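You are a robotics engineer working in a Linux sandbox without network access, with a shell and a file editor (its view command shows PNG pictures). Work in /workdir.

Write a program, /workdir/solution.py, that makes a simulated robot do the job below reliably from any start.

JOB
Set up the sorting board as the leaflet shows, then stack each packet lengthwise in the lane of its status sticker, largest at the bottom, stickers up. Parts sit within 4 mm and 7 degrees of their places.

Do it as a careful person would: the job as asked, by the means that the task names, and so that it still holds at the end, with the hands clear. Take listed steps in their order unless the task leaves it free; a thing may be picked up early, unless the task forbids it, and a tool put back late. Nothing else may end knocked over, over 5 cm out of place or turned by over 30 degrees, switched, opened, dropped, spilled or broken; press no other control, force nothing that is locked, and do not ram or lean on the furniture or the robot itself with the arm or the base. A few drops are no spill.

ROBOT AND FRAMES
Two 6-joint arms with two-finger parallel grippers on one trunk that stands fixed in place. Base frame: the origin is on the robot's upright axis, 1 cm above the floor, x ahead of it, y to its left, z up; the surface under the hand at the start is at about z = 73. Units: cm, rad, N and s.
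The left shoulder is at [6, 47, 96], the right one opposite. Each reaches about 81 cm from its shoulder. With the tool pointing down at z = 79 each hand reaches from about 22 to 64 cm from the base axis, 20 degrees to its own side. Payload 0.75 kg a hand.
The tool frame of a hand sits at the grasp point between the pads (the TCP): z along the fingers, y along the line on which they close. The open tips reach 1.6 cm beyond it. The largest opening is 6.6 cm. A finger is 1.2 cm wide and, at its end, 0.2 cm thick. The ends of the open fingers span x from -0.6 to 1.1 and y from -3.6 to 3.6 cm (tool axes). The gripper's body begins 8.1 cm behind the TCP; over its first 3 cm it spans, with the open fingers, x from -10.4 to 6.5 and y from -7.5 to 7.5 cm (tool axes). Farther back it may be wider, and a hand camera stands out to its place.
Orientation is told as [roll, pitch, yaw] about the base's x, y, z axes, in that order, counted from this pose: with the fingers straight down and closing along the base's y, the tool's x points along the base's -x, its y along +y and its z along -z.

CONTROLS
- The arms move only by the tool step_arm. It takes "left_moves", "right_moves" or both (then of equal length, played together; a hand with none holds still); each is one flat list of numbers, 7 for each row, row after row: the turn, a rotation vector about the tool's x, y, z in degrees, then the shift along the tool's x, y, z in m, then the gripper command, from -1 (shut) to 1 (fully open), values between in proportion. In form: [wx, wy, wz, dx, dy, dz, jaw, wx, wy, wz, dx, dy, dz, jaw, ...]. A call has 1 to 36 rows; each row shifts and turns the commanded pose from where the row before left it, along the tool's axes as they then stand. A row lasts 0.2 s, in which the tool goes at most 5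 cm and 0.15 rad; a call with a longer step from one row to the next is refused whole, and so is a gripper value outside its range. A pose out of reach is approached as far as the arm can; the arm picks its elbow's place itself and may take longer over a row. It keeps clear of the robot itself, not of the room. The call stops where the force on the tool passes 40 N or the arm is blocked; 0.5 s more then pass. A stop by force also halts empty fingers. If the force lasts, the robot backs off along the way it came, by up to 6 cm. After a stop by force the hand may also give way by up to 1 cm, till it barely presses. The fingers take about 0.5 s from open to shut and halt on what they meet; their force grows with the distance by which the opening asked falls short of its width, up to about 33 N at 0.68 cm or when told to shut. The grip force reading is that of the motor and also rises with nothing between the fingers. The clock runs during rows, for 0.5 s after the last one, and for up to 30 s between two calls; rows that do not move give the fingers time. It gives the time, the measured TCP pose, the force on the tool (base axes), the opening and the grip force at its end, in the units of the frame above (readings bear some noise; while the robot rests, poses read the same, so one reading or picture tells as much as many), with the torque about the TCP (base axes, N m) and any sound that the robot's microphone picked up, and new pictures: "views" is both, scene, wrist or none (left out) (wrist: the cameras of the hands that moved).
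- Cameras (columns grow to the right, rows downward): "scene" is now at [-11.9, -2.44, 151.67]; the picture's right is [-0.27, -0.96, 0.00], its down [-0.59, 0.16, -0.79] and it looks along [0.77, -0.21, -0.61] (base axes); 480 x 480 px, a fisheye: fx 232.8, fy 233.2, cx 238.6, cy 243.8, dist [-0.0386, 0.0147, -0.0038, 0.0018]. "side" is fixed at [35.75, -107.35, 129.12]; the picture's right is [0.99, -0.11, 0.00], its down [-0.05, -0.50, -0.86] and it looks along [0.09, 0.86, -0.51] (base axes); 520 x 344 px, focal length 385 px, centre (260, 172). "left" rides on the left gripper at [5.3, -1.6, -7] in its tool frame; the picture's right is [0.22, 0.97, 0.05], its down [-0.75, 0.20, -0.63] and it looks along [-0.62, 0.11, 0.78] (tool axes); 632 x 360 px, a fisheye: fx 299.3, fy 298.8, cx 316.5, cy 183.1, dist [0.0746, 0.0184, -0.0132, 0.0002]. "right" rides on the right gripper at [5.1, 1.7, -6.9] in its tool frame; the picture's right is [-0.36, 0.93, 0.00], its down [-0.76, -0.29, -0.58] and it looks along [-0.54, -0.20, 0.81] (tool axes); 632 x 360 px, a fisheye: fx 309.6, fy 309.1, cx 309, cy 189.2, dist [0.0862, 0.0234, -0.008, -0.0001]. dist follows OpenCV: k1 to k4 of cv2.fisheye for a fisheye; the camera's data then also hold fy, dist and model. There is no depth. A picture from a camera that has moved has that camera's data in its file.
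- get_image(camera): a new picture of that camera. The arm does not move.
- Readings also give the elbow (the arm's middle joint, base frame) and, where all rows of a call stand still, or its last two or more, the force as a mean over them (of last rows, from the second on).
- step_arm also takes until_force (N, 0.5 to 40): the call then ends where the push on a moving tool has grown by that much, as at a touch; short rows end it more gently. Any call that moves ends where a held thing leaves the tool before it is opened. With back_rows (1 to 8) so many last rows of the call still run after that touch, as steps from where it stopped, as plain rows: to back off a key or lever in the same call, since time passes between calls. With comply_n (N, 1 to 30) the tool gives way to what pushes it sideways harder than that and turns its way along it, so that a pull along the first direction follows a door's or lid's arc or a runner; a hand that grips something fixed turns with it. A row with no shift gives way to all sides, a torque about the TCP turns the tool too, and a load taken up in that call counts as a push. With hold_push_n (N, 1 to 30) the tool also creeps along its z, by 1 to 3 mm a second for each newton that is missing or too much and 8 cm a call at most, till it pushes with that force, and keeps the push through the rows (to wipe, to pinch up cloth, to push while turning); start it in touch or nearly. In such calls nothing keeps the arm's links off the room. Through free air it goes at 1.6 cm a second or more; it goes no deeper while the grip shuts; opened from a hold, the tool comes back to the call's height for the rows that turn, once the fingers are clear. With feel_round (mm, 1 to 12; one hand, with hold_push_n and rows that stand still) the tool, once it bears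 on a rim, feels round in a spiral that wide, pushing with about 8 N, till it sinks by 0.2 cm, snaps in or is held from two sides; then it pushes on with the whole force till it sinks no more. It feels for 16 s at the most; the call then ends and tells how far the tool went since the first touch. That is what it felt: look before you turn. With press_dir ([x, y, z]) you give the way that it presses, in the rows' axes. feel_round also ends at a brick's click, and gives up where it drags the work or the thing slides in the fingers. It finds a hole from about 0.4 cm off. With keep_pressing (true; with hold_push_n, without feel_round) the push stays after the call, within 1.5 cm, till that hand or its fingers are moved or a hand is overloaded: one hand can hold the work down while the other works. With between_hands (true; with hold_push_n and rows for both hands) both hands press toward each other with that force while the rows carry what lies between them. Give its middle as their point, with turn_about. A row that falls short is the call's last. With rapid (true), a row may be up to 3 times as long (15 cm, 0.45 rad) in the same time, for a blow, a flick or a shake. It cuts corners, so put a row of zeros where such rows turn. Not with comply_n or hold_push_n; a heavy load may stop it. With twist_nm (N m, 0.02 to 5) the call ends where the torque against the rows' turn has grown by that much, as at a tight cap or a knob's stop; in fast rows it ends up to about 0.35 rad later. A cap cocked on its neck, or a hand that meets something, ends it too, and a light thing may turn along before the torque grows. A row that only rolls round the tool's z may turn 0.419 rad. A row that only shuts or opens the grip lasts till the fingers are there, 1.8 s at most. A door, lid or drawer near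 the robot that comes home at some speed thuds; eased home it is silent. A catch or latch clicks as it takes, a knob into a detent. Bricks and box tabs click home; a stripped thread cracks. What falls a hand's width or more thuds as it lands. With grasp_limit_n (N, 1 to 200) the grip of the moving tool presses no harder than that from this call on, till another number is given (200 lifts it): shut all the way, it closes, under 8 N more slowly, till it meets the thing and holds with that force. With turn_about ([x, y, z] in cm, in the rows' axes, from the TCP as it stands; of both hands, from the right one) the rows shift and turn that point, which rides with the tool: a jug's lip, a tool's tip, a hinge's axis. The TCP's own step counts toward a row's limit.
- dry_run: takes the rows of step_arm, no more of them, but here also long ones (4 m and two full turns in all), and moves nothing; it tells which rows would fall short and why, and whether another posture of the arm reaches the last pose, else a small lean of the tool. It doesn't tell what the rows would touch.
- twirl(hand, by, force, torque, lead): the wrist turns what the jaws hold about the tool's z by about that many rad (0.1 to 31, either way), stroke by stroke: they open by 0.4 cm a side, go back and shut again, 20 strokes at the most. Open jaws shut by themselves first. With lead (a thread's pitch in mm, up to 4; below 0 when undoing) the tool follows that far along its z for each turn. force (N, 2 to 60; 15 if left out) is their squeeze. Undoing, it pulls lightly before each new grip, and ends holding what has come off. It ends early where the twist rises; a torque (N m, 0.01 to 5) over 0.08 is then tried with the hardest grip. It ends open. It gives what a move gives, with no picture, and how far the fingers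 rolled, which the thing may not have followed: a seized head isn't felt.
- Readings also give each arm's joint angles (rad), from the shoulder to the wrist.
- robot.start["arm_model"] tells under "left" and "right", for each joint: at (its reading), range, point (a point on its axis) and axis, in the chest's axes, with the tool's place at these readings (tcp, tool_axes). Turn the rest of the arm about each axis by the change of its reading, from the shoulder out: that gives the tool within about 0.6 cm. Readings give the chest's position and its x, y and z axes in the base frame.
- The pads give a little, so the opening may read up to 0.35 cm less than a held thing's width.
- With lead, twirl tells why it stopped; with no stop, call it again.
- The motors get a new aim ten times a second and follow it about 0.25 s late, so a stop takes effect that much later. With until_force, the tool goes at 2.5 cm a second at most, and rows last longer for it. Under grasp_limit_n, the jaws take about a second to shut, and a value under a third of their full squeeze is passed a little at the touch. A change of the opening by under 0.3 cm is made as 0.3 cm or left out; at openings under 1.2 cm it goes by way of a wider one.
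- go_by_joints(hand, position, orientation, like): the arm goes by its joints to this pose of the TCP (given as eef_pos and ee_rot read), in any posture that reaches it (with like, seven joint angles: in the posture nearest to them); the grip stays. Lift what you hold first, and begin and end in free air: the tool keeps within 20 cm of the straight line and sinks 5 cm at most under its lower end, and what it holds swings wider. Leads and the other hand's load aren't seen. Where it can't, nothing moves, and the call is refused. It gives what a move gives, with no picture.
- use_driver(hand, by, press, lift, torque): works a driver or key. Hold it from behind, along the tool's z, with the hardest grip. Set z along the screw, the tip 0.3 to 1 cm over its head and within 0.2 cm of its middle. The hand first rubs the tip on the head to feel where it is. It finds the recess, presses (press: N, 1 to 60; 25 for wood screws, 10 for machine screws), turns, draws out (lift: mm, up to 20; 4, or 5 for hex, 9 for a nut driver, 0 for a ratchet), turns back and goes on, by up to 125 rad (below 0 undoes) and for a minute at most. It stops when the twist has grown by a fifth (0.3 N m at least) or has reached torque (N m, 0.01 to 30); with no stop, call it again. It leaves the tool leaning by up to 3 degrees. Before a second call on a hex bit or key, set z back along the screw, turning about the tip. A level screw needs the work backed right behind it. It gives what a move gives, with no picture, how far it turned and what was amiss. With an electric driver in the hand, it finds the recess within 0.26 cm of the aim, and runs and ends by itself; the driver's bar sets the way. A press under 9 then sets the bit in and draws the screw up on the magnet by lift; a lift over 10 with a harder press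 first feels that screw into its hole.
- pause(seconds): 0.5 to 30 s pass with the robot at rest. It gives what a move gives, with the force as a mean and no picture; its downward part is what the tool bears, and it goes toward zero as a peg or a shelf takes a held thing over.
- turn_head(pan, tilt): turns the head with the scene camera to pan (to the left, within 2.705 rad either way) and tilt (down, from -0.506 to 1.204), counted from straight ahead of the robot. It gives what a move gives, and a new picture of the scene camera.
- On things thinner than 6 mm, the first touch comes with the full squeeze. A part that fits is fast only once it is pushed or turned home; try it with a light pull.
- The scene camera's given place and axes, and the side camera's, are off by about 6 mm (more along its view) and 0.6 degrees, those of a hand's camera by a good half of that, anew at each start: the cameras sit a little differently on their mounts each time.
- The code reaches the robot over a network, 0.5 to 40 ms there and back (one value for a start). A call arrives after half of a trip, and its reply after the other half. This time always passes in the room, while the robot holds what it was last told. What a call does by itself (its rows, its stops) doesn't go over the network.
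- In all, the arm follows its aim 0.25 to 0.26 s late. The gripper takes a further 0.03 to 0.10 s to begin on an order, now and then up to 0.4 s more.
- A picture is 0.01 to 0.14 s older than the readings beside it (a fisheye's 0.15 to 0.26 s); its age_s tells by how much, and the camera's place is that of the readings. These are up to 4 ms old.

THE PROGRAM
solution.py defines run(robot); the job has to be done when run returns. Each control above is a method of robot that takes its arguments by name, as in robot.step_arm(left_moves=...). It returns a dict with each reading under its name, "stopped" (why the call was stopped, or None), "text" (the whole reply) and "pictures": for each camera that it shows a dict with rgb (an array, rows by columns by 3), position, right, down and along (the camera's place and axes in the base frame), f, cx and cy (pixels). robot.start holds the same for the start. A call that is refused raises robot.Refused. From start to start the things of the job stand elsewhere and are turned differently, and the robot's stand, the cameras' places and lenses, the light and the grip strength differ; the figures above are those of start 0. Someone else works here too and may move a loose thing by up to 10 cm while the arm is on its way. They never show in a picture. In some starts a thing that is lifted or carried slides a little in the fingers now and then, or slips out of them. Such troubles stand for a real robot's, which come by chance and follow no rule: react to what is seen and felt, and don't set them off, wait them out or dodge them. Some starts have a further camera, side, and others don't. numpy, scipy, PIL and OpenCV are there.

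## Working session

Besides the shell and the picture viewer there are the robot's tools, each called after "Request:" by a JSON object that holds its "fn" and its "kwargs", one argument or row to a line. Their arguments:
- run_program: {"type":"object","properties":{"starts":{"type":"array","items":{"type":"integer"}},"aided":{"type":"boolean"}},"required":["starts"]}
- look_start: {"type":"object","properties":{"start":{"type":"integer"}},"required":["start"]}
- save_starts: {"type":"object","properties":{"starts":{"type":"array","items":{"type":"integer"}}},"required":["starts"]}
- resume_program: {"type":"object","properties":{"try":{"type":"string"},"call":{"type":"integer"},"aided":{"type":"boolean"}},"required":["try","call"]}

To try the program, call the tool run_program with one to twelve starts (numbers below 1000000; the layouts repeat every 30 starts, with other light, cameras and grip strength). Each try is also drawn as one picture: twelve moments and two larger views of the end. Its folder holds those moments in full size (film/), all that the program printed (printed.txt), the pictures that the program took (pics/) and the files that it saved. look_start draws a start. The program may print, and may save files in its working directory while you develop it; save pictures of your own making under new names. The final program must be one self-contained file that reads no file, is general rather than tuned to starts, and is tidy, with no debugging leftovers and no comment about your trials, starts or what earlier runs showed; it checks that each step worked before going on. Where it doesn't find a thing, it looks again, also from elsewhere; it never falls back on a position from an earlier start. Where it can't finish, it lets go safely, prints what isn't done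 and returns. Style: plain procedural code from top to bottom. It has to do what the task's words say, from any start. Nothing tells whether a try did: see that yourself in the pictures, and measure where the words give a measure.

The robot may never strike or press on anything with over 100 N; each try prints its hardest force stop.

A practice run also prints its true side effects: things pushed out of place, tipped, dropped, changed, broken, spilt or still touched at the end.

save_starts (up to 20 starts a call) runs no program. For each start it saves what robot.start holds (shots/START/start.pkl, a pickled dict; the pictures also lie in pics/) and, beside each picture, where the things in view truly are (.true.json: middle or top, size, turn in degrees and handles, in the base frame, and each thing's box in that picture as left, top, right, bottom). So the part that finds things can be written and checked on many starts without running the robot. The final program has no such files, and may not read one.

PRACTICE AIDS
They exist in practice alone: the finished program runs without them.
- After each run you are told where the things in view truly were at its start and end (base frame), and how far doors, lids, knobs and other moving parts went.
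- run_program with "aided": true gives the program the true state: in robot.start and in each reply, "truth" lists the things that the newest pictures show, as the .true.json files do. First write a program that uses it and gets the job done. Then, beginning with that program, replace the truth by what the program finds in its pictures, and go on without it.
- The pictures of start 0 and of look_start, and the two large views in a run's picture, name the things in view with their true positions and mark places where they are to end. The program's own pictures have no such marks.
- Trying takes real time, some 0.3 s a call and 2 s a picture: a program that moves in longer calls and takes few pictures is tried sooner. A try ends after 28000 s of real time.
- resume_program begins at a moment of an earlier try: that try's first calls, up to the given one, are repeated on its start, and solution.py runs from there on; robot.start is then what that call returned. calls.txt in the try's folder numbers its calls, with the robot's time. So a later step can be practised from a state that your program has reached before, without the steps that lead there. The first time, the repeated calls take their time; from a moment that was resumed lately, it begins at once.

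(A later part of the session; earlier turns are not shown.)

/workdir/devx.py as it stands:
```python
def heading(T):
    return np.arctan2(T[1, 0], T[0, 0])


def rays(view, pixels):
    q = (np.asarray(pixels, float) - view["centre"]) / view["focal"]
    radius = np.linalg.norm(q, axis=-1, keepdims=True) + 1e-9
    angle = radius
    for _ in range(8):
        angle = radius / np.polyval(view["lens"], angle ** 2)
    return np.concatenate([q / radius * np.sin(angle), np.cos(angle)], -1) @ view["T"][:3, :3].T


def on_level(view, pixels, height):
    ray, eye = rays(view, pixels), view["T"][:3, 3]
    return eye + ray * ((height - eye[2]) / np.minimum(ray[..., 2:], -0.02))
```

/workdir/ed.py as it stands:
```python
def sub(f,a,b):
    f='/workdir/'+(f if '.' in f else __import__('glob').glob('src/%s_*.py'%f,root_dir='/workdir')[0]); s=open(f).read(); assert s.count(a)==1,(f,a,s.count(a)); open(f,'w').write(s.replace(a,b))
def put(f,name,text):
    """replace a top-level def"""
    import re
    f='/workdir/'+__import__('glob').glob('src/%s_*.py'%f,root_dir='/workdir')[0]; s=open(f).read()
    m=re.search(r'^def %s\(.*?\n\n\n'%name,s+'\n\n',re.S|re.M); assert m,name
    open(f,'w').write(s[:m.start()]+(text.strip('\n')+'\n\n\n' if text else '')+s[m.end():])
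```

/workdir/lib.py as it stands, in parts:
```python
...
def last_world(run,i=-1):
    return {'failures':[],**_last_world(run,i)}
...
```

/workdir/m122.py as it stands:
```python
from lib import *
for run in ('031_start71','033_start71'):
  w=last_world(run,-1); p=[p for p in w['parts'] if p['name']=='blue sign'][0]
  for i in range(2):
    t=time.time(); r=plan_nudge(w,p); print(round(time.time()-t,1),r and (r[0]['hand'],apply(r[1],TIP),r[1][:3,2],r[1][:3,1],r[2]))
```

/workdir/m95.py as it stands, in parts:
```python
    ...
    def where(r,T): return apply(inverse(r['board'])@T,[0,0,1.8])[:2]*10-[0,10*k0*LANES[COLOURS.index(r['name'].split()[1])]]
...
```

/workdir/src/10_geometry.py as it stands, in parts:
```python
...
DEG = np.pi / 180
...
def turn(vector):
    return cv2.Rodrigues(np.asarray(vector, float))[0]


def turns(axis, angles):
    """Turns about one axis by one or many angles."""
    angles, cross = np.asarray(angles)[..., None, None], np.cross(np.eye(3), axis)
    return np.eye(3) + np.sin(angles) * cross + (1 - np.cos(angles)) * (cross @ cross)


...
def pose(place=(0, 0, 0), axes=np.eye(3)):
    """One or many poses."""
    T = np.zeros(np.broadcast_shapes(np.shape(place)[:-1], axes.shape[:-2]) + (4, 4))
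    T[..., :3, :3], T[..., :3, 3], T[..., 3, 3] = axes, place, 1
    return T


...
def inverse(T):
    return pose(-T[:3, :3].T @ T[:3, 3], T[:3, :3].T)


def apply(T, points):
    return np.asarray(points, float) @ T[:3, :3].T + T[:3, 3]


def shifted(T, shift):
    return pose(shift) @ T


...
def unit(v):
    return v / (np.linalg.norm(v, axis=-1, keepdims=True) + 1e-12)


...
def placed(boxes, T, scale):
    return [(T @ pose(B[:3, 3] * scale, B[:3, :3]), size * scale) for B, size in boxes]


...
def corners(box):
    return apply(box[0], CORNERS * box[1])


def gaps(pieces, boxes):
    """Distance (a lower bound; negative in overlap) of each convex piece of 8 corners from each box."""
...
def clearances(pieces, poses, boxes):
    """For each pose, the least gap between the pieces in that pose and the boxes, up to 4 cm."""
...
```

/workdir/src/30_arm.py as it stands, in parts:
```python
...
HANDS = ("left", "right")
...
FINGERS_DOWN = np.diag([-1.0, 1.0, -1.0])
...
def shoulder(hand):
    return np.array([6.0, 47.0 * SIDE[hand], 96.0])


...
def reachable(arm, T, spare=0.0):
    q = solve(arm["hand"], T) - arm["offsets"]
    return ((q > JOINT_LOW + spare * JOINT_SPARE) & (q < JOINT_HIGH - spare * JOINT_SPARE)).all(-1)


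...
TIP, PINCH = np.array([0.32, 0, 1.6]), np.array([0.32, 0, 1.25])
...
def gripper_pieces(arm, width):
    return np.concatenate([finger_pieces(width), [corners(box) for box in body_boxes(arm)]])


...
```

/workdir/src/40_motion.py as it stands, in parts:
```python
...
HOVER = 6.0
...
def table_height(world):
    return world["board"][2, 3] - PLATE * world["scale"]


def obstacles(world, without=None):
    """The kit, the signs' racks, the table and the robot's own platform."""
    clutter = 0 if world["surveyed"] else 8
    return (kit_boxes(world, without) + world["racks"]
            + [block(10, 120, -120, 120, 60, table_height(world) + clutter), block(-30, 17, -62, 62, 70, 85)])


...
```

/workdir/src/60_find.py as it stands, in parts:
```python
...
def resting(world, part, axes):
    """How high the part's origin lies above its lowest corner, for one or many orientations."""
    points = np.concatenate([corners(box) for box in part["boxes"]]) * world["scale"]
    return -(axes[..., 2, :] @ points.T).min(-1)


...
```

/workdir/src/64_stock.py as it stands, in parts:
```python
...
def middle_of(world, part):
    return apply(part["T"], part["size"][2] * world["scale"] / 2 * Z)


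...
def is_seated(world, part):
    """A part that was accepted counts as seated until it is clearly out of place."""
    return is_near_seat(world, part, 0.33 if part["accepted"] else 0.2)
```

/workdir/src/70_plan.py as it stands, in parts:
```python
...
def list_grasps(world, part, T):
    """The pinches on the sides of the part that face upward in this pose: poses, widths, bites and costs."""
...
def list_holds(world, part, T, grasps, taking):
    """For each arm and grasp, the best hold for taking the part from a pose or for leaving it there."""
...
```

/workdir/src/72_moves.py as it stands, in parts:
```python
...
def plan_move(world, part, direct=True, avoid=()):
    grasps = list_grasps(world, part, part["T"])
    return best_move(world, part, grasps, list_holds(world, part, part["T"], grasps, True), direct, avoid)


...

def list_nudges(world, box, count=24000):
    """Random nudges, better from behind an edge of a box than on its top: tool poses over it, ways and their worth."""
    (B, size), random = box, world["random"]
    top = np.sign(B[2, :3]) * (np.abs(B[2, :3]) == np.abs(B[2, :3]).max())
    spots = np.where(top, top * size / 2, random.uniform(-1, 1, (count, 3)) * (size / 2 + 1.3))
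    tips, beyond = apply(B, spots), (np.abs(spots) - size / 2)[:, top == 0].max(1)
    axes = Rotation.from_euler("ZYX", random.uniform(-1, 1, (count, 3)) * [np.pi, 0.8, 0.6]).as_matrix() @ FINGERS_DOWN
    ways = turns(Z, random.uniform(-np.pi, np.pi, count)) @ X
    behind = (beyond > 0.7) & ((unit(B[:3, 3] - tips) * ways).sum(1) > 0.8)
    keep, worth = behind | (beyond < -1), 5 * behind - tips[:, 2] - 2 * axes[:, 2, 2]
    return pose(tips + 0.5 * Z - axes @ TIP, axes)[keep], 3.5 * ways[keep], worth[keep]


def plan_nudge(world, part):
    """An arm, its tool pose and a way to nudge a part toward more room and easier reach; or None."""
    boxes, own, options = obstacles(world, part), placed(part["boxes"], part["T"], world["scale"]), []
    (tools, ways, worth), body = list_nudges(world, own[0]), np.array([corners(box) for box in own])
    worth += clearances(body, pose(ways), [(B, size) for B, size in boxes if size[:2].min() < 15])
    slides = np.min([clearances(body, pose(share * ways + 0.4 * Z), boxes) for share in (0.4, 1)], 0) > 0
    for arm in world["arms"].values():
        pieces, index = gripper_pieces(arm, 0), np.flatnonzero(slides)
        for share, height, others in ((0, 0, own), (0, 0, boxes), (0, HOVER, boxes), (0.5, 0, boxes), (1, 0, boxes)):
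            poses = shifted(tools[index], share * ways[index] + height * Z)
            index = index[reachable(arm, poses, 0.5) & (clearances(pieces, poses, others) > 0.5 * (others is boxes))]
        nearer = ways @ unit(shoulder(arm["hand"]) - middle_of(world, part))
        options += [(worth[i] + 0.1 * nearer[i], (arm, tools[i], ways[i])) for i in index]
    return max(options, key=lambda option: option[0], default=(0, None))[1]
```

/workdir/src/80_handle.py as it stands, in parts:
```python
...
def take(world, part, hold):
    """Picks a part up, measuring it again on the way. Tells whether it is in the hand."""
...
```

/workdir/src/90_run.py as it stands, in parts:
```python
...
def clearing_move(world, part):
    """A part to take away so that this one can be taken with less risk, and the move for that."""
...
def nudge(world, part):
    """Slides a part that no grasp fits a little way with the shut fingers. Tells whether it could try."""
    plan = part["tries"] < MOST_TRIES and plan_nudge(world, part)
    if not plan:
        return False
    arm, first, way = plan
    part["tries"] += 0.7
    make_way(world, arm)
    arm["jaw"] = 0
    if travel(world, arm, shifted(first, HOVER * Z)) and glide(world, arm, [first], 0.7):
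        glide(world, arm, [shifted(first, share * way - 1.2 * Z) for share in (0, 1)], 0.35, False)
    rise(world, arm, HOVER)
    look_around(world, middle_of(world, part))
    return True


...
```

```bash
cd /workdir && cat > e1.py <<'E'
from ed import *
put('72','list_nudges','''
def gain_by_shift(world, part, way):
    """The worth of sliding a part that way: by the room, the reach and the grasps that it has there."""
    boxes, T = obstacles(world, part), shifted(part["T"], way)
    body = np.array([corners(box) for box in placed(part["boxes"], T, world["scale"])])
    if clearances(body, pose(0.4 * Z - np.outer([0, 0.6], way)), boxes).min() < 0:
        return -np.inf
    room = min(gaps(body, [(B, size) for B, size in boxes if size[:2].min() < 15]).min(), 3)
    distance = min(np.linalg.norm(body[0].mean(0) - shoulder(hand)) for hand in HANDS)
    return room - 2 * max(distance - 67, 0) + 8 * bool(list_holds(world, part, T, list_grasps(world, part, T), True))


def list_nudges(world, part, count=40000):
    """Random nudges, better from behind an edge of a part than on its top: tool poses over it, ways and their worth."""
    (B, size), random = placed(part["boxes"], part["T"], world["scale"])[0], world["random"]
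    top = np.sign(B[2, :3]) * (np.abs(B[2, :3]) == np.abs(B[2, :3]).max())
    spots = np.where(top, top * size / 2, random.uniform(-1, 1, (count, 3)) * (size / 2 + 1.3))
    tips, beyond = apply(B, spots), (np.abs(spots) - size / 2)[:, top == 0].max(1)
    axes = Rotation.from_euler("ZYX", random.uniform(-1, 1, (count, 3)) * [np.pi, 1.2, 0.8]).as_matrix() @ FINGERS_DOWN
    ways, picks = turns(Z, np.arange(0, 360, 10) * DEG) @ (3.5 * X), random.integers(36, size=count)
    behind = (beyond > 0.7) & ((unit(B[:3, 3] - tips) * unit(ways[picks])).sum(1) > 0.8)
    worth = np.take([gain_by_shift(world, part, way) for way in ways], picks)
    worth += 4 * behind - tips[:, 2] - 3 * axes[:, 2, 2]
    keep = (behind | (beyond < -1)) & np.isfinite(worth)
    return pose(tips + 0.6 * Z - axes @ TIP, axes)[keep], ways[picks[keep]], worth[keep]
''')
put('72','plan_nudge','''
def plan_nudge(world, part):
    """The best nudge for which an arm has the reach and the room: that arm, its tool pose and the way; or None."""
    boxes, own, options = obstacles(world, part), placed(part["boxes"], part["T"], world["scale"]), []
    tools, ways, worth = list_nudges(world, part)
    for arm in world["arms"].values():
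        pieces, index = gripper_pieces(arm, 0), np.flatnonzero(reachable(arm, tools))
        for share, height, others in ((0, 0, own), (0, 0, boxes), (0, HOVER, boxes), (0.5, 0, boxes), (1, 0, boxes)):
            poses = shifted(tools[index], share * ways[index] + height * Z)
            index = index[reachable(arm, poses) & (clearances(pieces, poses, others) > 0.5 * (others is boxes))]
        options += [(worth[i], (arm, tools[i], ways[i])) for i in index]
    return max(options, key=lambda option: option[0], default=(0, None))[1]
''')
sub('90','share * way - 1.2 * Z','share * way - 1.3 * Z')
E
python3 e1.py; python3 m122.py; cat > m126.py <<'E'
# flat signs: simulate nudge chains
from lib import *
import sys,traceback,collections
rng=np.random.default_rng(int(sys.argv[1])); R=sorted(glob.glob('runs/030_*')+glob.glob('runs/02[456]_*')); C=collections.Counter(); t0=time.time()
while time.time()-t0<480:
    run=rng.choice(R)[5:]; i=int(rng.integers(4,10)); w=last_world(run,i)
    W=[p for p in w['parts'] if not is_seated(w,p) and p['T'] is not None]
    if not W or any(p['T'] is None for p in w['parts']) or min(p['step'] for p in W)!=1: continue
    p=rng.choice([p for p in W if p['step']==1])
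    s=max(0,rng.uniform(-1,1)); c=(1-s)*p['T'][:3,3]+s*(w['board']@p['seat'])[:3,3]; boxes=obstacles(w,p); best=None
    A=turn(rng.uniform(-np.pi,np.pi)*Z)@p['rests'][rng.integers(1,3)]
    for k in range(30):
        xy=c[:2]+rng.normal(size=2)*3
        for z in (table_height(w),w['board'][2,3]):
            T=pose([*xy,z+resting(w,p,A)],A); g=gaps(np.array([corners(b) for b in placed(p['boxes'],T,w['scale'])]),boxes).min()
            if abs(g)<0.02 and best is None: best=T
    if best is None: continue
    p['T']=best; tr=[]; m0=apply(inverse(w['board']),middle_of(w,p))
    if list_holds(w,p,best,list_grasps(w,p,best),True): C['direct']+=1; continue
    for k in range(6):
        if plan_move(w,p): r='plan'; break
        if clearing_move(w,p)[1]: r='clear'; break
        n=plan_nudge(w,p); r='NONE' if not n else 'LOOP'
        if not n: break
        p['T']=shifted(p['T'],n[2]); tr.append('%d/%d'%(np.arctan2(n[2][1],n[2][0])/DEG,np.arccos(-n[1][2,2])/DEG))
    C[r]+=1
    if tr or r=='NONE': print(run[-2:],r,m0[:2].round(),round(min(np.linalg.norm(apply(w['board'],m0)-shoulder(h)) for h in HANDS)),*tr,flush=True)
print(sorted(C.items()))
E
python3 m126.py 1 & python3 m126.py 2; wait
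```

```text
0.4 ('right', array([47.018, -1.147, 78.524]), array([ 0.299, -0.015, -0.954]), array([-0.592, -0.787, -0.173]), array([ 3.447, -0.608,  0.   ]))
0.4 ('right', array([47.146,  0.078, 78.455]), array([ 0.234,  0.095, -0.968]), array([0.944, 0.216, 0.25 ]), array([ 3.447, -0.608,  0.   ]))
0.3 ('right', array([52.285,  0.454, 75.908]), array([ 0.187,  0.406, -0.894]), array([ 0.016, -0.912, -0.411]), array([ 3.447, -0.608,  0.   ]))
0.3 ('right', array([53.372, -0.458, 75.867]), array([ 0.597,  0.15 , -0.788]), array([-0.746, -0.257, -0.614]), array([3.447, 0.608, 0.   ]))
98 plan [  2. -47.] 68 -140/27 -170/28
71 LOOP [ 15. -41.] 71 -109/33 90/21 -80/20 100/30 -90/31 90/26
88 plan [17. 39.] 78 90/48 100/39 150/44
74 plan [ 19. -39.] 76 180/39
71 LOOP [ 16. -32.] 72 -100/27 -90/21 -69/31 -80/28 130/54 70/33
71 LOOP [ 16. -39.] 71 -100/38 100/23 -80/25 100/28 -80/25 100/35
72 LOOP [ 17. -34.] 68 100/13 90/11 90/14 -80/8 -100/21 80/22
55 plan [17. 40.] 68 100/34 90/13
72 plan [16. 36.] 71 110/41 100/25 70/18 80/21 140/24
61 plan [-4. -5.] 63 0/11
71 plan [  2. -38.] 59 -150/9
67 LOOP [ 18. -45.] 72 150/39 90/37 90/20 80/22 80/28 90/14
23 NONE [ 18. -43.] 76 119/44 90/44 80/44
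57 NONE [16. 33.] 78
66 LOOP [ 17. -27.] 69 -90/23 -90/15 90/27 -90/28 90/25 -90/27
53 LOOP [15. 29.] 74 90/29 100/32 70/33 110/40 90/32 90/22
71 NONE [16. 28.] 74 80/35 90/32 80/35
55 NONE [ 18. -32.] 74 -100/35 90/36 -80/27 -59/33Traceback (most recent call last):
  File "/workdir/m126.py", line 6, in <module>
    run=rng.choice(R)[5:]; i=int(rng.integers(4,10)); w=last_world(run,i)
                                                        ~~~~~~~~~~^^^^^^^
  File "/workdir/lib.py", line 58, in last_world
    return {'failures':[],**_last_world(run,i)}
                            ~~~~~~~~~~~^^^^^^^
  File "/workdir/lib.py", line 60, in _last_world
    w=pickle.load(open(sorted(glob.glob(f'/workdir/runs/{run}/ck_*.pkl'),key=lambda f:float(f.split('ck_')[1][:-4]))[i],'rb'))
                       ~~~~~~~~~~~~~~~~~~~~~~~~~~~~~~~~~~~~~~~~~~~~~~~~~~~~~~~~~~~~~~~~~~~~~~~~~~~~~~~~~~~~~~~~~~~~~^^^
IndexError: list index out of range
Traceback (most recent call last):
  File "/workdir/m126.py", line 6, in <module>
    run=rng.choice(R)[5:]; i=int(rng.integers(4,10)); w=last_world(run,i)
                                                        ~~~~~~~~~~^^^^^^^
  File "/workdir/lib.py", line 58, in last_world
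    return {'failures':[],**_last_world(run,i)}
                            ~~~~~~~~~~~^^^^^^^
  File "/workdir/lib.py", line 60, in _last_world
    w=pickle.load(open(sorted(glob.glob(f'/workdir/runs/{run}/ck_*.pkl'),key=lambda f:float(f.split('ck_')[1][:-4]))[i],'rb'))
                       ~~~~~~~~~~~~~~~~~~~~~~~~~~~~~~~~~~~~~~~~~~~~~~~~~~~~~~~~~~~~~~~~~~~~~~~~~~~~~~~~~~~~~~~~~~~~~^^^
IndexError: list index out of range
```

```bash
cd /workdir && ls && cat build.sh && wc -l src/*
```

```text
a.txt
b.txt
bak
bm.py
boards.pkl
build.sh
cons.pkl
dbg0.py
dbg1.py
dbg10.py
dbg11.py
dbg2.py
dbg3.py
dbg4.py
dbg5.py
dbg6.py
dbg7.py
dbg8.py
dbg9.py
dev.py
devx.py
digits.pkl
e1.py
ed.py
f1.pkl
f2.pkl
fallen.pkl
fits.pkl
follow.pkl
hue.pkl
inhand.pkl
jaws.pkl
labels.pkl
lib.py
lint.py
m1.py
m10.py
m100.py
m101.py
m102.py
m103.py
m104.py
m105.py
m106.py
m107.py
m108.py
m109.py
m11.py
m110.py
m111.py
m112.py
m113.py
m12.py
m120.py
m121.py
m122.py
m123.py
m124.py
m125.py
m126.py
m13.py
m14.py
m15.py
m16.py
m17.py
m18.py
m19.py
m2.py
m20.py
m21.py
m22.py
m23.py
m24.py
m25.py
m26.py
m27.py
m28.py
m29.py
m3.py
m30.py
m31.py
m32.py
m33.py
m34.py
m35.py
m36.py
m37.py
m38.py
m4.py
m40.py
m41.py
m42.py
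m43.py
m44.py
m45.py
m46.py
m47.py
m48.py
m49.py
m5.py
m50.py
m51.py
m52.py
m53.py
m54.py
m55.py
m56.py
m57.py
m58.py
m59.py
m6.py
m60.py
m61.py
m62.py
m63.py
m64.py
m65.py
m7.py
m70.py
m71.py
m72.py
m73.pkl
m73.py
m74.py
m75.py
m76.py
m77.py
m78.py
m79.py
m8.py
m80.py
m81.py
m82.py
m83.py
m84.py
m85.py
m86.py
m87.py
m88.py
m89.py
m9.py
m90.py
m91.py
m92.py
m93.py
m94.py
m95.py
m96.py
m97.py
m98.py
m99.py
masks.pkl
o.sh
o.txt
par.pkl
pics
pk.pkl
placed.pkl
prof.pkl
pv.py
runs
sd.pkl
shots
show.py
show2.py
sight_018_start68.pkl
sight_018_start73.pkl
sight_021_start40.pkl
sight_021_start41.pkl
sight_021_start42.pkl
sight_021_start44.pkl
solution.py
src
start0
t.sh
tag.npy
tags.pkl
tops.pkl
truth.txt
u.sh
up.py
v
world2.pkl
world4.pkl
world6.pkl
world8.pkl
cd /workdir; cat src/[0-9]*.py $1 | python3 -c "import sys; print(sys.stdin.read().rstrip())" > solution.py; python3 -c "import solution"
   159 src/10_geometry.py
   138 src/20_edges.py
    62 src/25_models.py
    99 src/27_parts.py
   108 src/30_arm.py
   232 src/40_motion.py
   234 src/50_calibrate.py
   207 src/60_find.py
   128 src/61_lines.py
    51 src/62_leaflet.py
    88 src/64_stock.py
   128 src/66_watch.py
   104 src/70_plan.py
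   192 src/72_moves.py
   277 src/80_handle.py
   158 src/90_run.py
    34 src/kin0.py
  2399 total
```

```bash
cd /workdir && cat src/90_run.py
```

```text
# ---------------------------------------------------------------- the job

MOST_TRIES, EASY_COST, RISKY_COST = 9, 2.0, 5.5


def make_move(world, part, move):
    part["tries"] += 1
    if take(world, part, move["take"]):
        carry(world, world["arms"][move["take"]["hand"]], move)
        part["accepted"] = is_near_seat(world, part, 0.19 + 0.025 * part["tries"])
    else:
        world["failures"].append(move["take"]["tool"])
        look_around(world, middle_of(world, part))


def in_the_way(world, part):
    """The parts that lie on this one or in its seat."""
    above = [other for other in lying_on(world, part, part["T"]) if other["kind"] == "packet" or not is_upright(other)]
    above = [other for other in above if middle_of(world, other)[2] > middle_of(world, part)[2]]
    return above + [other for other in lying_on(world, part, world["board"] @ part["seat"])
                    if not is_seated(world, other)]


def move_aside(world, part, blocked):
    """A move that takes a part well away from another one."""
    return plan_move(world, part, False, [(pose(middle_of(world, blocked), blocked["T"][:3, :3]), blocked["size"] + 7)])


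def risk_of(move):
    return move["take"]["cost"] if move else np.inf


def clearing_move(world, part):
    """A part to take away so that this one can be taken with less risk, and the move for that."""
    blockers = in_the_way(world, part)
    if blockers:
        return blockers[0], move_aside(world, blockers[0], part)
    others = [other for other in world["parts"] if other is not part and other["T"] is not None]
    others.sort(key=lambda other: np.linalg.norm(middle_of(world, other) - middle_of(world, part)))
    risk = risk_of(plan_move(world, part))
    for other in others[:5] if risk > RISKY_COST else []:
        T, other["T"] = other["T"], None
        helps, other["T"] = risk_of(plan_move(world, part)) < risk - EASY_COST, T
        other = (in_the_way(world, other) + [other])[0]
        move = helps and move_aside(world, other, part)
        if move:
            return other, move
    return part, None


def dig_out(world, part):
    """Takes away what hinders a part, and moves the part before that comes back. Tells whether anything was moved."""
    steps = []
    while part["T"] is not None:
        other, move = clearing_move(world, part)
        if not move or other["tries"] >= MOST_TRIES:
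            move = steps and not in_the_way(world, part) and plan_move(world, part, min(steps) >= part["step"])
            if move:
                make_move(world, part, move)
            break
        make_move(world, other, move)
        steps.append(other["step"])
    return bool(steps)


def nudge(world, part):
    """Slides a part that no grasp fits a little way with the shut fingers. Tells whether it could try."""
    plan = part["tries"] < MOST_TRIES and plan_nudge(world, part)
    if not plan:
        return False
    arm, first, way = plan
    part["tries"] += 0.7
    make_way(world, arm)
    arm["jaw"] = 0
    if travel(world, arm, shifted(first, HOVER * Z)) and glide(world, arm, [first], 0.7):
        glide(world, arm, [shifted(first, share * way - 1.3 * Z) for share in (0, 1)], 0.35, False)
    rise(world, arm, HOVER)
    look_around(world, middle_of(world, part))
    return True


def next_move(world, waiting):
    """The part to move next, and its move.

    A sign that needs an empty pocket on its way goes first. Otherwise it is the first part that is easy
    to take, else the easiest.
    """
    options = []
    for part in waiting:
        move = not in_the_way(world, part) and plan_move(world, part)
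        if not move:
            continue
        if part["kind"] == "sign" and not part["tries"]:
            if not move["last"] and move["cost"] < DETOUR_COST:
                return part, move
        elif risk_of(move) < EASY_COST:
            return part, move
        options.append((part, move))
    return min(options, key=lambda option: option[1]["cost"], default=(None, None))


def work(world):
    """Seats the parts step by step, and looks for any that is lost. Tells whether all are seated."""
    while True:
        waiting = [part for part in world["parts"] if not is_seated(world, part)]
        if not waiting:
            return True
        lost = [part for part in waiting if part["T"] is None and part["tries"] < MOST_TRIES]
        if lost:
            search(world, lost[0])
            lost[0]["tries"] += 3 * (lost[0]["T"] is None)
            continue
        step = min(part["step"] for part in waiting)
        waiting = [part for part in waiting if part["step"] == step and part["tries"] < MOST_TRIES]
        waiting.sort(key=lambda part: (not part["tries"], -abs((world["board"] @ part["seat"])[1, 3])))
        part, move = next_move(world, waiting)
        if risk_of(move) > RISKY_COST and any(dig_out(world, part) for part in waiting):
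            continue
        if move:
            make_move(world, part, move)
        elif not any(nudge(world, (in_the_way(world, part) + [part])[0]) for part in waiting):
            return False


def inspect(world):
    """Looks the whole board over. Tells whether all parts are seated."""
    look_over(world, apply(world["board"], [(x, y, 5) for x in range(-12, 10, 3) for y in range(-21, 22, 3)]), 6)
    return all(is_seated(world, part) for part in world["parts"])


def do_job(world):
    if take_stock(world):
        for _ in range(3):
            if not work(world) or inspect(world):
                break


def clear_hands(world):
    for arm in sorted(world["arms"].values(), key=lambda arm: arm["held"] is not None):
        if arm["held"]:
            put_down(world, arm)
        park(world, arm)


def run(robot):
    world = make_world(robot)
    for stage in (do_job, clear_hands):
        try:
            stage(world)
        except robot.Refused as refusal:
            print("The robot refused a move:", refusal)
            for arm in world["arms"].values():
                arm["aim_known"] = False
    for part in world["parts"]:
        if part["seat"] is None or not is_near_seat(world, part, 0.4, 7 * DEG):
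            print("Not done:", part["name"], "is not in its place")
```

```bash
cd /workdir && cat src/72_moves.py
```

```text
# ---------------------------------------------------------------- planning moves
# A move takes a part with one hold ("take") and leaves it with another ("leave") in a pose "T",
# which lies "depth" deep in a slot or pocket. Where these are holds of different hands, the one
# passes the part to the other in the air.

DEPTHS = {"packet": 0.0, "sign": POCKET_TOP, "divider": RAIL_TOP}


def cheapest(options):
    return min(options, key=lambda option: option["cost"], default=None)


def free_table(world, margin=4):
    """Spots on the table that lie well within its edges."""
    x, y, across, along = cv2.boundingRect(world["table"])
    return np.array([(a, b, table_height(world)) for a in range(x, x + across, 3) for b in range(y, y + along, 3)
                     if cv2.pointPolygonTest(world["table"], (a, b), True) > margin]).reshape(-1, 3)


def list_stops(world, part, avoid):
    """Poses in which a part can wait for another grasp, and their costs: free table, for a sign rather a pocket."""
    boxes, scale = kit_boxes(world, part) + world["racks"] + list(avoid), world["scale"]
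    stops = pose(free_table(world)[:, None], turns(Z, np.arange(0, 360, 15) * DEG)).reshape(-1, 4, 4)
    room = clearances(((CORNERS + Z / 2) * (part["size"] * scale + 2 * X))[None], stops, boxes)
    stops, costs = stops[room > 0.8], 2 * np.exp(-room[room > 0.8])
    if part["kind"] != "sign":
        return stops, costs
    pockets = np.array([way for y in LANES
                        for way in ways_round(part, world["board"] @ pose(scale * (POCKET_X * X + y * Y)))])
    empty = clearances(corners(block(-0.5, 0.5, -3, 3, 2.5, 6))[None], pockets, boxes) > 0.2
    return np.r_[stops, pockets[empty]], np.r_[costs + 0.7 * DETOUR_COST, np.zeros(empty.sum())]


def leg_costs(world, holds, stops, boxes):
    """For each stop and hold: the cost of the hold and of its grasp at that stop (without boxes, by reach alone)."""
    costs = np.full((len(stops), len(holds) + 1), np.inf)
    for i, hold in enumerate(holds):
        arm, tools = world["arms"][hold["hand"]], stops @ hold["grasp"]
        costs[:, i] = hold["cost"] + pose_costs(arm, tools, np.full(len(tools), hold["width"]), boxes)
    return costs


def varied(holds):
    """The cheapest hold for each arm and orientation."""
    kinds = {}
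    for hold in sorted(holds, key=lambda hold: hold["cost"]):
        kinds.setdefault((hold["hand"], *hold["grasp"][:3, :3].round(2).ravel()), hold)
    return list(kinds.values())


def relay_move(world, part, takes, leaves, avoid):
    """The best move to a stop from which one of the last holds can take the part, or else nearer to that."""
    (stops, own_costs), takes, leaves = list_stops(world, part, avoid), varied(takes), varied(leaves)
    goal = world["board"] @ part["seat"]
    for boxes, keep in (([], 80), (obstacles(world, part), 1)):
        first = leg_costs(world, takes, stops, boxes)
        farther = DETOUR_COST + np.abs(stops[:, 1, 3] - goal[1, 3]) / 8 - stops[:, :3, 1] @ goal[:3, 1]
        costs = own_costs + first.min(1) + np.minimum(leg_costs(world, leaves, stops, boxes).min(1), farther)
        best = np.argsort(costs)[:keep]
        if not np.isfinite(costs).any():
            return None
        stops, own_costs = stops[best], own_costs[best]
    hold = takes[first[best[0]].argmin()]
    return {"take": hold, "leave": {**hold, "tool": stops[0] @ hold["grasp"], "roll": 0.0}, "T": stops[0],
            "depth": POCKET_TOP * world["scale"] * (stops[0, 2, 3] > table_height(world)), "last": False,
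            "cost": costs[best[0]] + REGRASP_COST}


def meeting(world, part, holds):
    """A pose low over the table's middle in which two hands easily reach their grasps of a part, or None."""
    random, count, boxes = world["random"], 12000, obstacles(world, part)
    places = random.uniform((30, -12, 13), (48, 12, 36), (count, 3)) + table_height(world) * Z
    poses = pose(places, Rotation.random(count, random).as_matrix())
    poses = poses[clearances(((CORNERS + Z / 2) * part["size"])[None], poses, boxes) > 3.5]
    costs = poses[:, :3, 3] @ [-0.5, 0, 0.4]
    for hold, back in itertools.product(holds, (0, 1.5 * HOVER)):
        arm, tools = world["arms"][hold["hand"]], poses @ hold["grasp"] @ pose(-back * Z)
        costs += np.abs(solve(arm["hand"], tools) - [0, 0, 1.4, 0, 1.1, 0]) ** 2 @ [0, 0, 2, 1, 2, 0.2]
        fine = reachable(arm, tools, 2.5)
        fine[fine] = clearances(gripper_pieces(arm, WIDE), tools[fine], boxes) > 3.5
        poses, costs = poses[fine], costs[fine]
    return poses[costs.argmin()] if len(poses) else None


def room_beside(world, hold, hand, grasps, width):
    """The gap between the hand of one hold and another hand that comes in open for each of these grasps."""
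    boxes = placed(gripper_boxes(world["arms"][hold["hand"]], jaw_gap(hold["width"])), hold["grasp"], 1)
    pieces = gripper_pieces(world["arms"][hand], jaw_gap(width + 0.6))
    return np.min([clearances(pieces, grasps @ pose(-back * Z), boxes) for back in (0, 3)], 0)


def spread_of(holds, count):
    """Some of the holds, more of the cheap ones."""
    holds = sorted(holds, key=lambda hold: hold["cost"])
    return [holds[i] for i in np.unique((len(holds) * np.linspace(0, 0.95, count) ** 2).astype(int))] if holds else []


def passing_move(world, part, takes, leaves):
    """The best move that passes the part to one of the last holds of the other hand."""
    options = []
    for first in spread_of(takes, 40):
        others = spread_of([hold for hold in leaves if hold["hand"] != first["hand"]], 150)
        grasps = np.array([hold["grasp"] for hold in others])
        room = room_beside(world, first, others[0]["hand"], grasps, others[0]["width"])
        options += [{"take": first, "leave": hold, "depth": 0.0, "last": False,
                     "cost": first["cost"] + hold["cost"] + 3 / gap ** 2 + PASSING_COST}
                    for hold, gap in zip(others, room) if gap > 0.7]
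    for option in spread_of(options, 25):
        option["T"] = meeting(world, part, (option["take"], option["leave"]))
        if option["T"] is not None:
            return option
    return None


def best_move(world, part, grasps, takes, direct=True, avoid=()):
    """The cheapest way toward the part's seat that begins with one of these holds (not direct: to a stop)."""
    if not takes:
        return None
    goals, moves = ways_round(part, world["board"] @ part["seat"]), []
    for goal in goals if direct else []:
        moves += [{"take": takes[key], "leave": leave, "T": goal, "depth": DEPTHS[part["kind"]] * world["scale"],
                   "last": True, "cost": takes[key]["cost"] + leave["cost"]}
                  for key, leave in list_holds(world, part, goal, grasps, False).items() if key in takes]
    least = cheapest(takes.values())["cost"]
    if not moves or cheapest(moves)["cost"] > least + REGRASP_COST:
        upright = list_grasps(world, part, goals[0])
        leaves = [hold for goal in goals for hold in list_holds(world, part, goal, upright, False).values()]
        moves += filter(None, [relay_move(world, part, takes.values(), leaves, avoid)])
        if not moves or (part["kind"] == "sign" and direct and cheapest(moves)["cost"] > least + PASSING_COST):
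            leaves += [{"hand": hand, "grasp": grasp, "width": width, "cost": cost + PASSING_COST}
                       for grasp, width, _, cost in zip(*upright) for hand in HANDS]
            moves += filter(None, [passing_move(world, part, takes.values(), leaves)])
    return {**cheapest(moves), "direct": direct, "avoid": avoid} if moves else None


def plan_move(world, part, direct=True, avoid=()):
    grasps = list_grasps(world, part, part["T"])
    return best_move(world, part, grasps, list_holds(world, part, part["T"], grasps, True), direct, avoid)


def present_grasp(arm):
    return inverse(arm["grip"])[None], np.array([arm["width"]]), np.full(1, np.inf), np.zeros(1)


def present_hold(arm):
    return {"hand": arm["hand"], "grasp": inverse(arm["grip"]), "width": arm["width"], "cost": 0.0}


def plan_carry(world, arm, direct, avoid):
    """Like plan_move, for a part that is in the hand."""
    return best_move(world, arm["held"], present_grasp(arm), {(arm["hand"], 0): present_hold(arm)}, direct, avoid)


def gain_by_shift(world, part, way):
    """The worth of sliding a part that way: by the room, the reach and the grasps that it has there."""
    boxes, T = obstacles(world, part), shifted(part["T"], way)
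    body = np.array([corners(box) for box in placed(part["boxes"], T, world["scale"])])
    if clearances(body, pose(0.4 * Z - np.outer([0, 0.6], way)), boxes).min() < 0:
        return -np.inf
    room = min(gaps(body, [(B, size) for B, size in boxes if size[:2].min() < 15]).min(), 3)
    distance = min(np.linalg.norm(body[0].mean(0) - shoulder(hand)) for hand in HANDS)
    return room - 2 * max(distance - 67, 0) + 8 * bool(list_holds(world, part, T, list_grasps(world, part, T), True))


def list_nudges(world, part, count=40000):
    """Random nudges, better from behind an edge of a part than on its top: tool poses over it, ways and their worth."""
    (B, size), random = placed(part["boxes"], part["T"], world["scale"])[0], world["random"]
    top = np.sign(B[2, :3]) * (np.abs(B[2, :3]) == np.abs(B[2, :3]).max())
    spots = np.where(top, top * size / 2, random.uniform(-1, 1, (count, 3)) * (size / 2 + 1.3))
    tips, beyond = apply(B, spots), (np.abs(spots) - size / 2)[:, top == 0].max(1)
    axes = Rotation.from_euler("ZYX", random.uniform(-1, 1, (count, 3)) * [np.pi, 1.2, 0.8]).as_matrix() @ FINGERS_DOWN
    ways, picks = turns(Z, np.arange(0, 360, 10) * DEG) @ (3.5 * X), random.integers(36, size=count)
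    behind = (beyond > 0.7) & ((unit(B[:3, 3] - tips) * unit(ways[picks])).sum(1) > 0.8)
    worth = np.take([gain_by_shift(world, part, way) for way in ways], picks)
    worth += 4 * behind - tips[:, 2] - 3 * axes[:, 2, 2]
    keep = (behind | (beyond < -1)) & np.isfinite(worth)
    return pose(tips + 0.6 * Z - axes @ TIP, axes)[keep], ways[picks[keep]], worth[keep]


def plan_nudge(world, part):
    """The best nudge for which an arm has the reach and the room: that arm, its tool pose and the way; or None."""
    boxes, own, options = obstacles(world, part), placed(part["boxes"], part["T"], world["scale"]), []
    tools, ways, worth = list_nudges(world, part)
    for arm in world["arms"].values():
        pieces, index = gripper_pieces(arm, 0), np.flatnonzero(reachable(arm, tools))
        for share, height, others in ((0, 0, own), (0, 0, boxes), (0, HOVER, boxes), (0.5, 0, boxes), (1, 0, boxes)):
            poses = shifted(tools[index], share * ways[index] + height * Z)
            index = index[reachable(arm, poses) & (clearances(pieces, poses, others) > 0.5 * (others is boxes))]
        options += [(worth[i], (arm, tools[i], ways[i])) for i in index]
    return max(options, key=lambda option: option[0], default=(0, None))[1]
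```

```bash
cd /workdir && cat m126.py && cat ed.py && grep -n '"tries"' src/*.py | head -20 && cat dbg11.py
```

```text
# flat signs: simulate nudge chains
from lib import *
import sys,traceback,collections
rng=np.random.default_rng(int(sys.argv[1])); R=sorted(glob.glob('runs/030_*')+glob.glob('runs/02[456]_*')); C=collections.Counter(); t0=time.time()
while time.time()-t0<480:
    run=rng.choice(R)[5:]; i=int(rng.integers(4,10)); w=last_world(run,i)
    W=[p for p in w['parts'] if not is_seated(w,p) and p['T'] is not None]
    if not W or any(p['T'] is None for p in w['parts']) or min(p['step'] for p in W)!=1: continue
    p=rng.choice([p for p in W if p['step']==1])
    s=max(0,rng.uniform(-1,1)); c=(1-s)*p['T'][:3,3]+s*(w['board']@p['seat'])[:3,3]; boxes=obstacles(w,p); best=None
    A=turn(rng.uniform(-np.pi,np.pi)*Z)@p['rests'][rng.integers(1,3)]
    for k in range(30):
        xy=c[:2]+rng.normal(size=2)*3
        for z in (table_height(w),w['board'][2,3]):
            T=pose([*xy,z+resting(w,p,A)],A); g=gaps(np.array([corners(b) for b in placed(p['boxes'],T,w['scale'])]),boxes).min()
            if abs(g)<0.02 and best is None: best=T
    if best is None: continue
    p['T']=best; tr=[]; m0=apply(inverse(w['board']),middle_of(w,p))
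    if list_holds(w,p,best,list_grasps(w,p,best),True): C['direct']+=1; continue
    for k in range(6):
        if plan_move(w,p): r='plan'; break
        if clearing_move(w,p)[1]: r='clear'; break
        n=plan_nudge(w,p); r='NONE' if not n else 'LOOP'
        if not n: break
        p['T']=shifted(p['T'],n[2]); tr.append('%d/%d'%(np.arctan2(n[2][1],n[2][0])/DEG,np.arccos(-n[1][2,2])/DEG))
    C[r]+=1
    if tr or r=='NONE': print(run[-2:],r,m0[:2].round(),round(min(np.linalg.norm(apply(w['board'],m0)-shoulder(h)) for h in HANDS)),*tr,flush=True)
print(sorted(C.items()))
def sub(f,a,b):
    f='/workdir/'+(f if '.' in f else __import__('glob').glob('src/%s_*.py'%f,root_dir='/workdir')[0]); s=open(f).read(); assert s.count(a)==1,(f,a,s.count(a)); open(f,'w').write(s.replace(a,b))
def put(f,name,text):
    """replace a top-level def"""
    import re
    f='/workdir/'+__import__('glob').glob('src/%s_*.py'%f,root_dir='/workdir')[0]; s=open(f).read()
    m=re.search(r'^def %s\(.*?\n\n\n'%name,s+'\n\n',re.S|re.M); assert m,name
    open(f,'w').write(s[:m.start()]+(text.strip('\n')+'\n\n\n' if text else '')+s[m.end():])
src/27_parts.py:51:            "step": None, "tries": 0, "accepted": False}
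src/90_run.py:7:    part["tries"] += 1
src/90_run.py:10:        part["accepted"] = is_near_seat(world, part, 0.19 + 0.025 * part["tries"])
src/90_run.py:56:        if not move or other["tries"] >= MOST_TRIES:
src/90_run.py:68:    plan = part["tries"] < MOST_TRIES and plan_nudge(world, part)
src/90_run.py:72:    part["tries"] += 0.7
src/90_run.py:93:        if part["kind"] == "sign" and not part["tries"]:
src/90_run.py:108:        lost = [part for part in waiting if part["T"] is None and part["tries"] < MOST_TRIES]
src/90_run.py:111:            lost[0]["tries"] += 3 * (lost[0]["T"] is None)
src/90_run.py:114:        waiting = [part for part in waiting if part["step"] == step and part["tries"] < MOST_TRIES]
src/90_run.py:115:        waiting.sort(key=lambda part: (not part["tries"], -abs((world["board"] @ part["seat"])[1, 3])))

_work=work
def work(w):
    seated=is_seated
    globals()['is_seated']=lambda w,p: (p['kind']=='packet' and p['T'] is not None) or seated(w,p)
    say('WORK',_work(w))
    raise _Stop('end')
_ps=plan_nudge
def plan_nudge(w,p):
    r=_ps(w,p); say(_t(),'PLAN SHOVE',p['name'],r and (r[0]['hand'],apply(r[1],TIP).round(1),r[2].round(1))); return r
```

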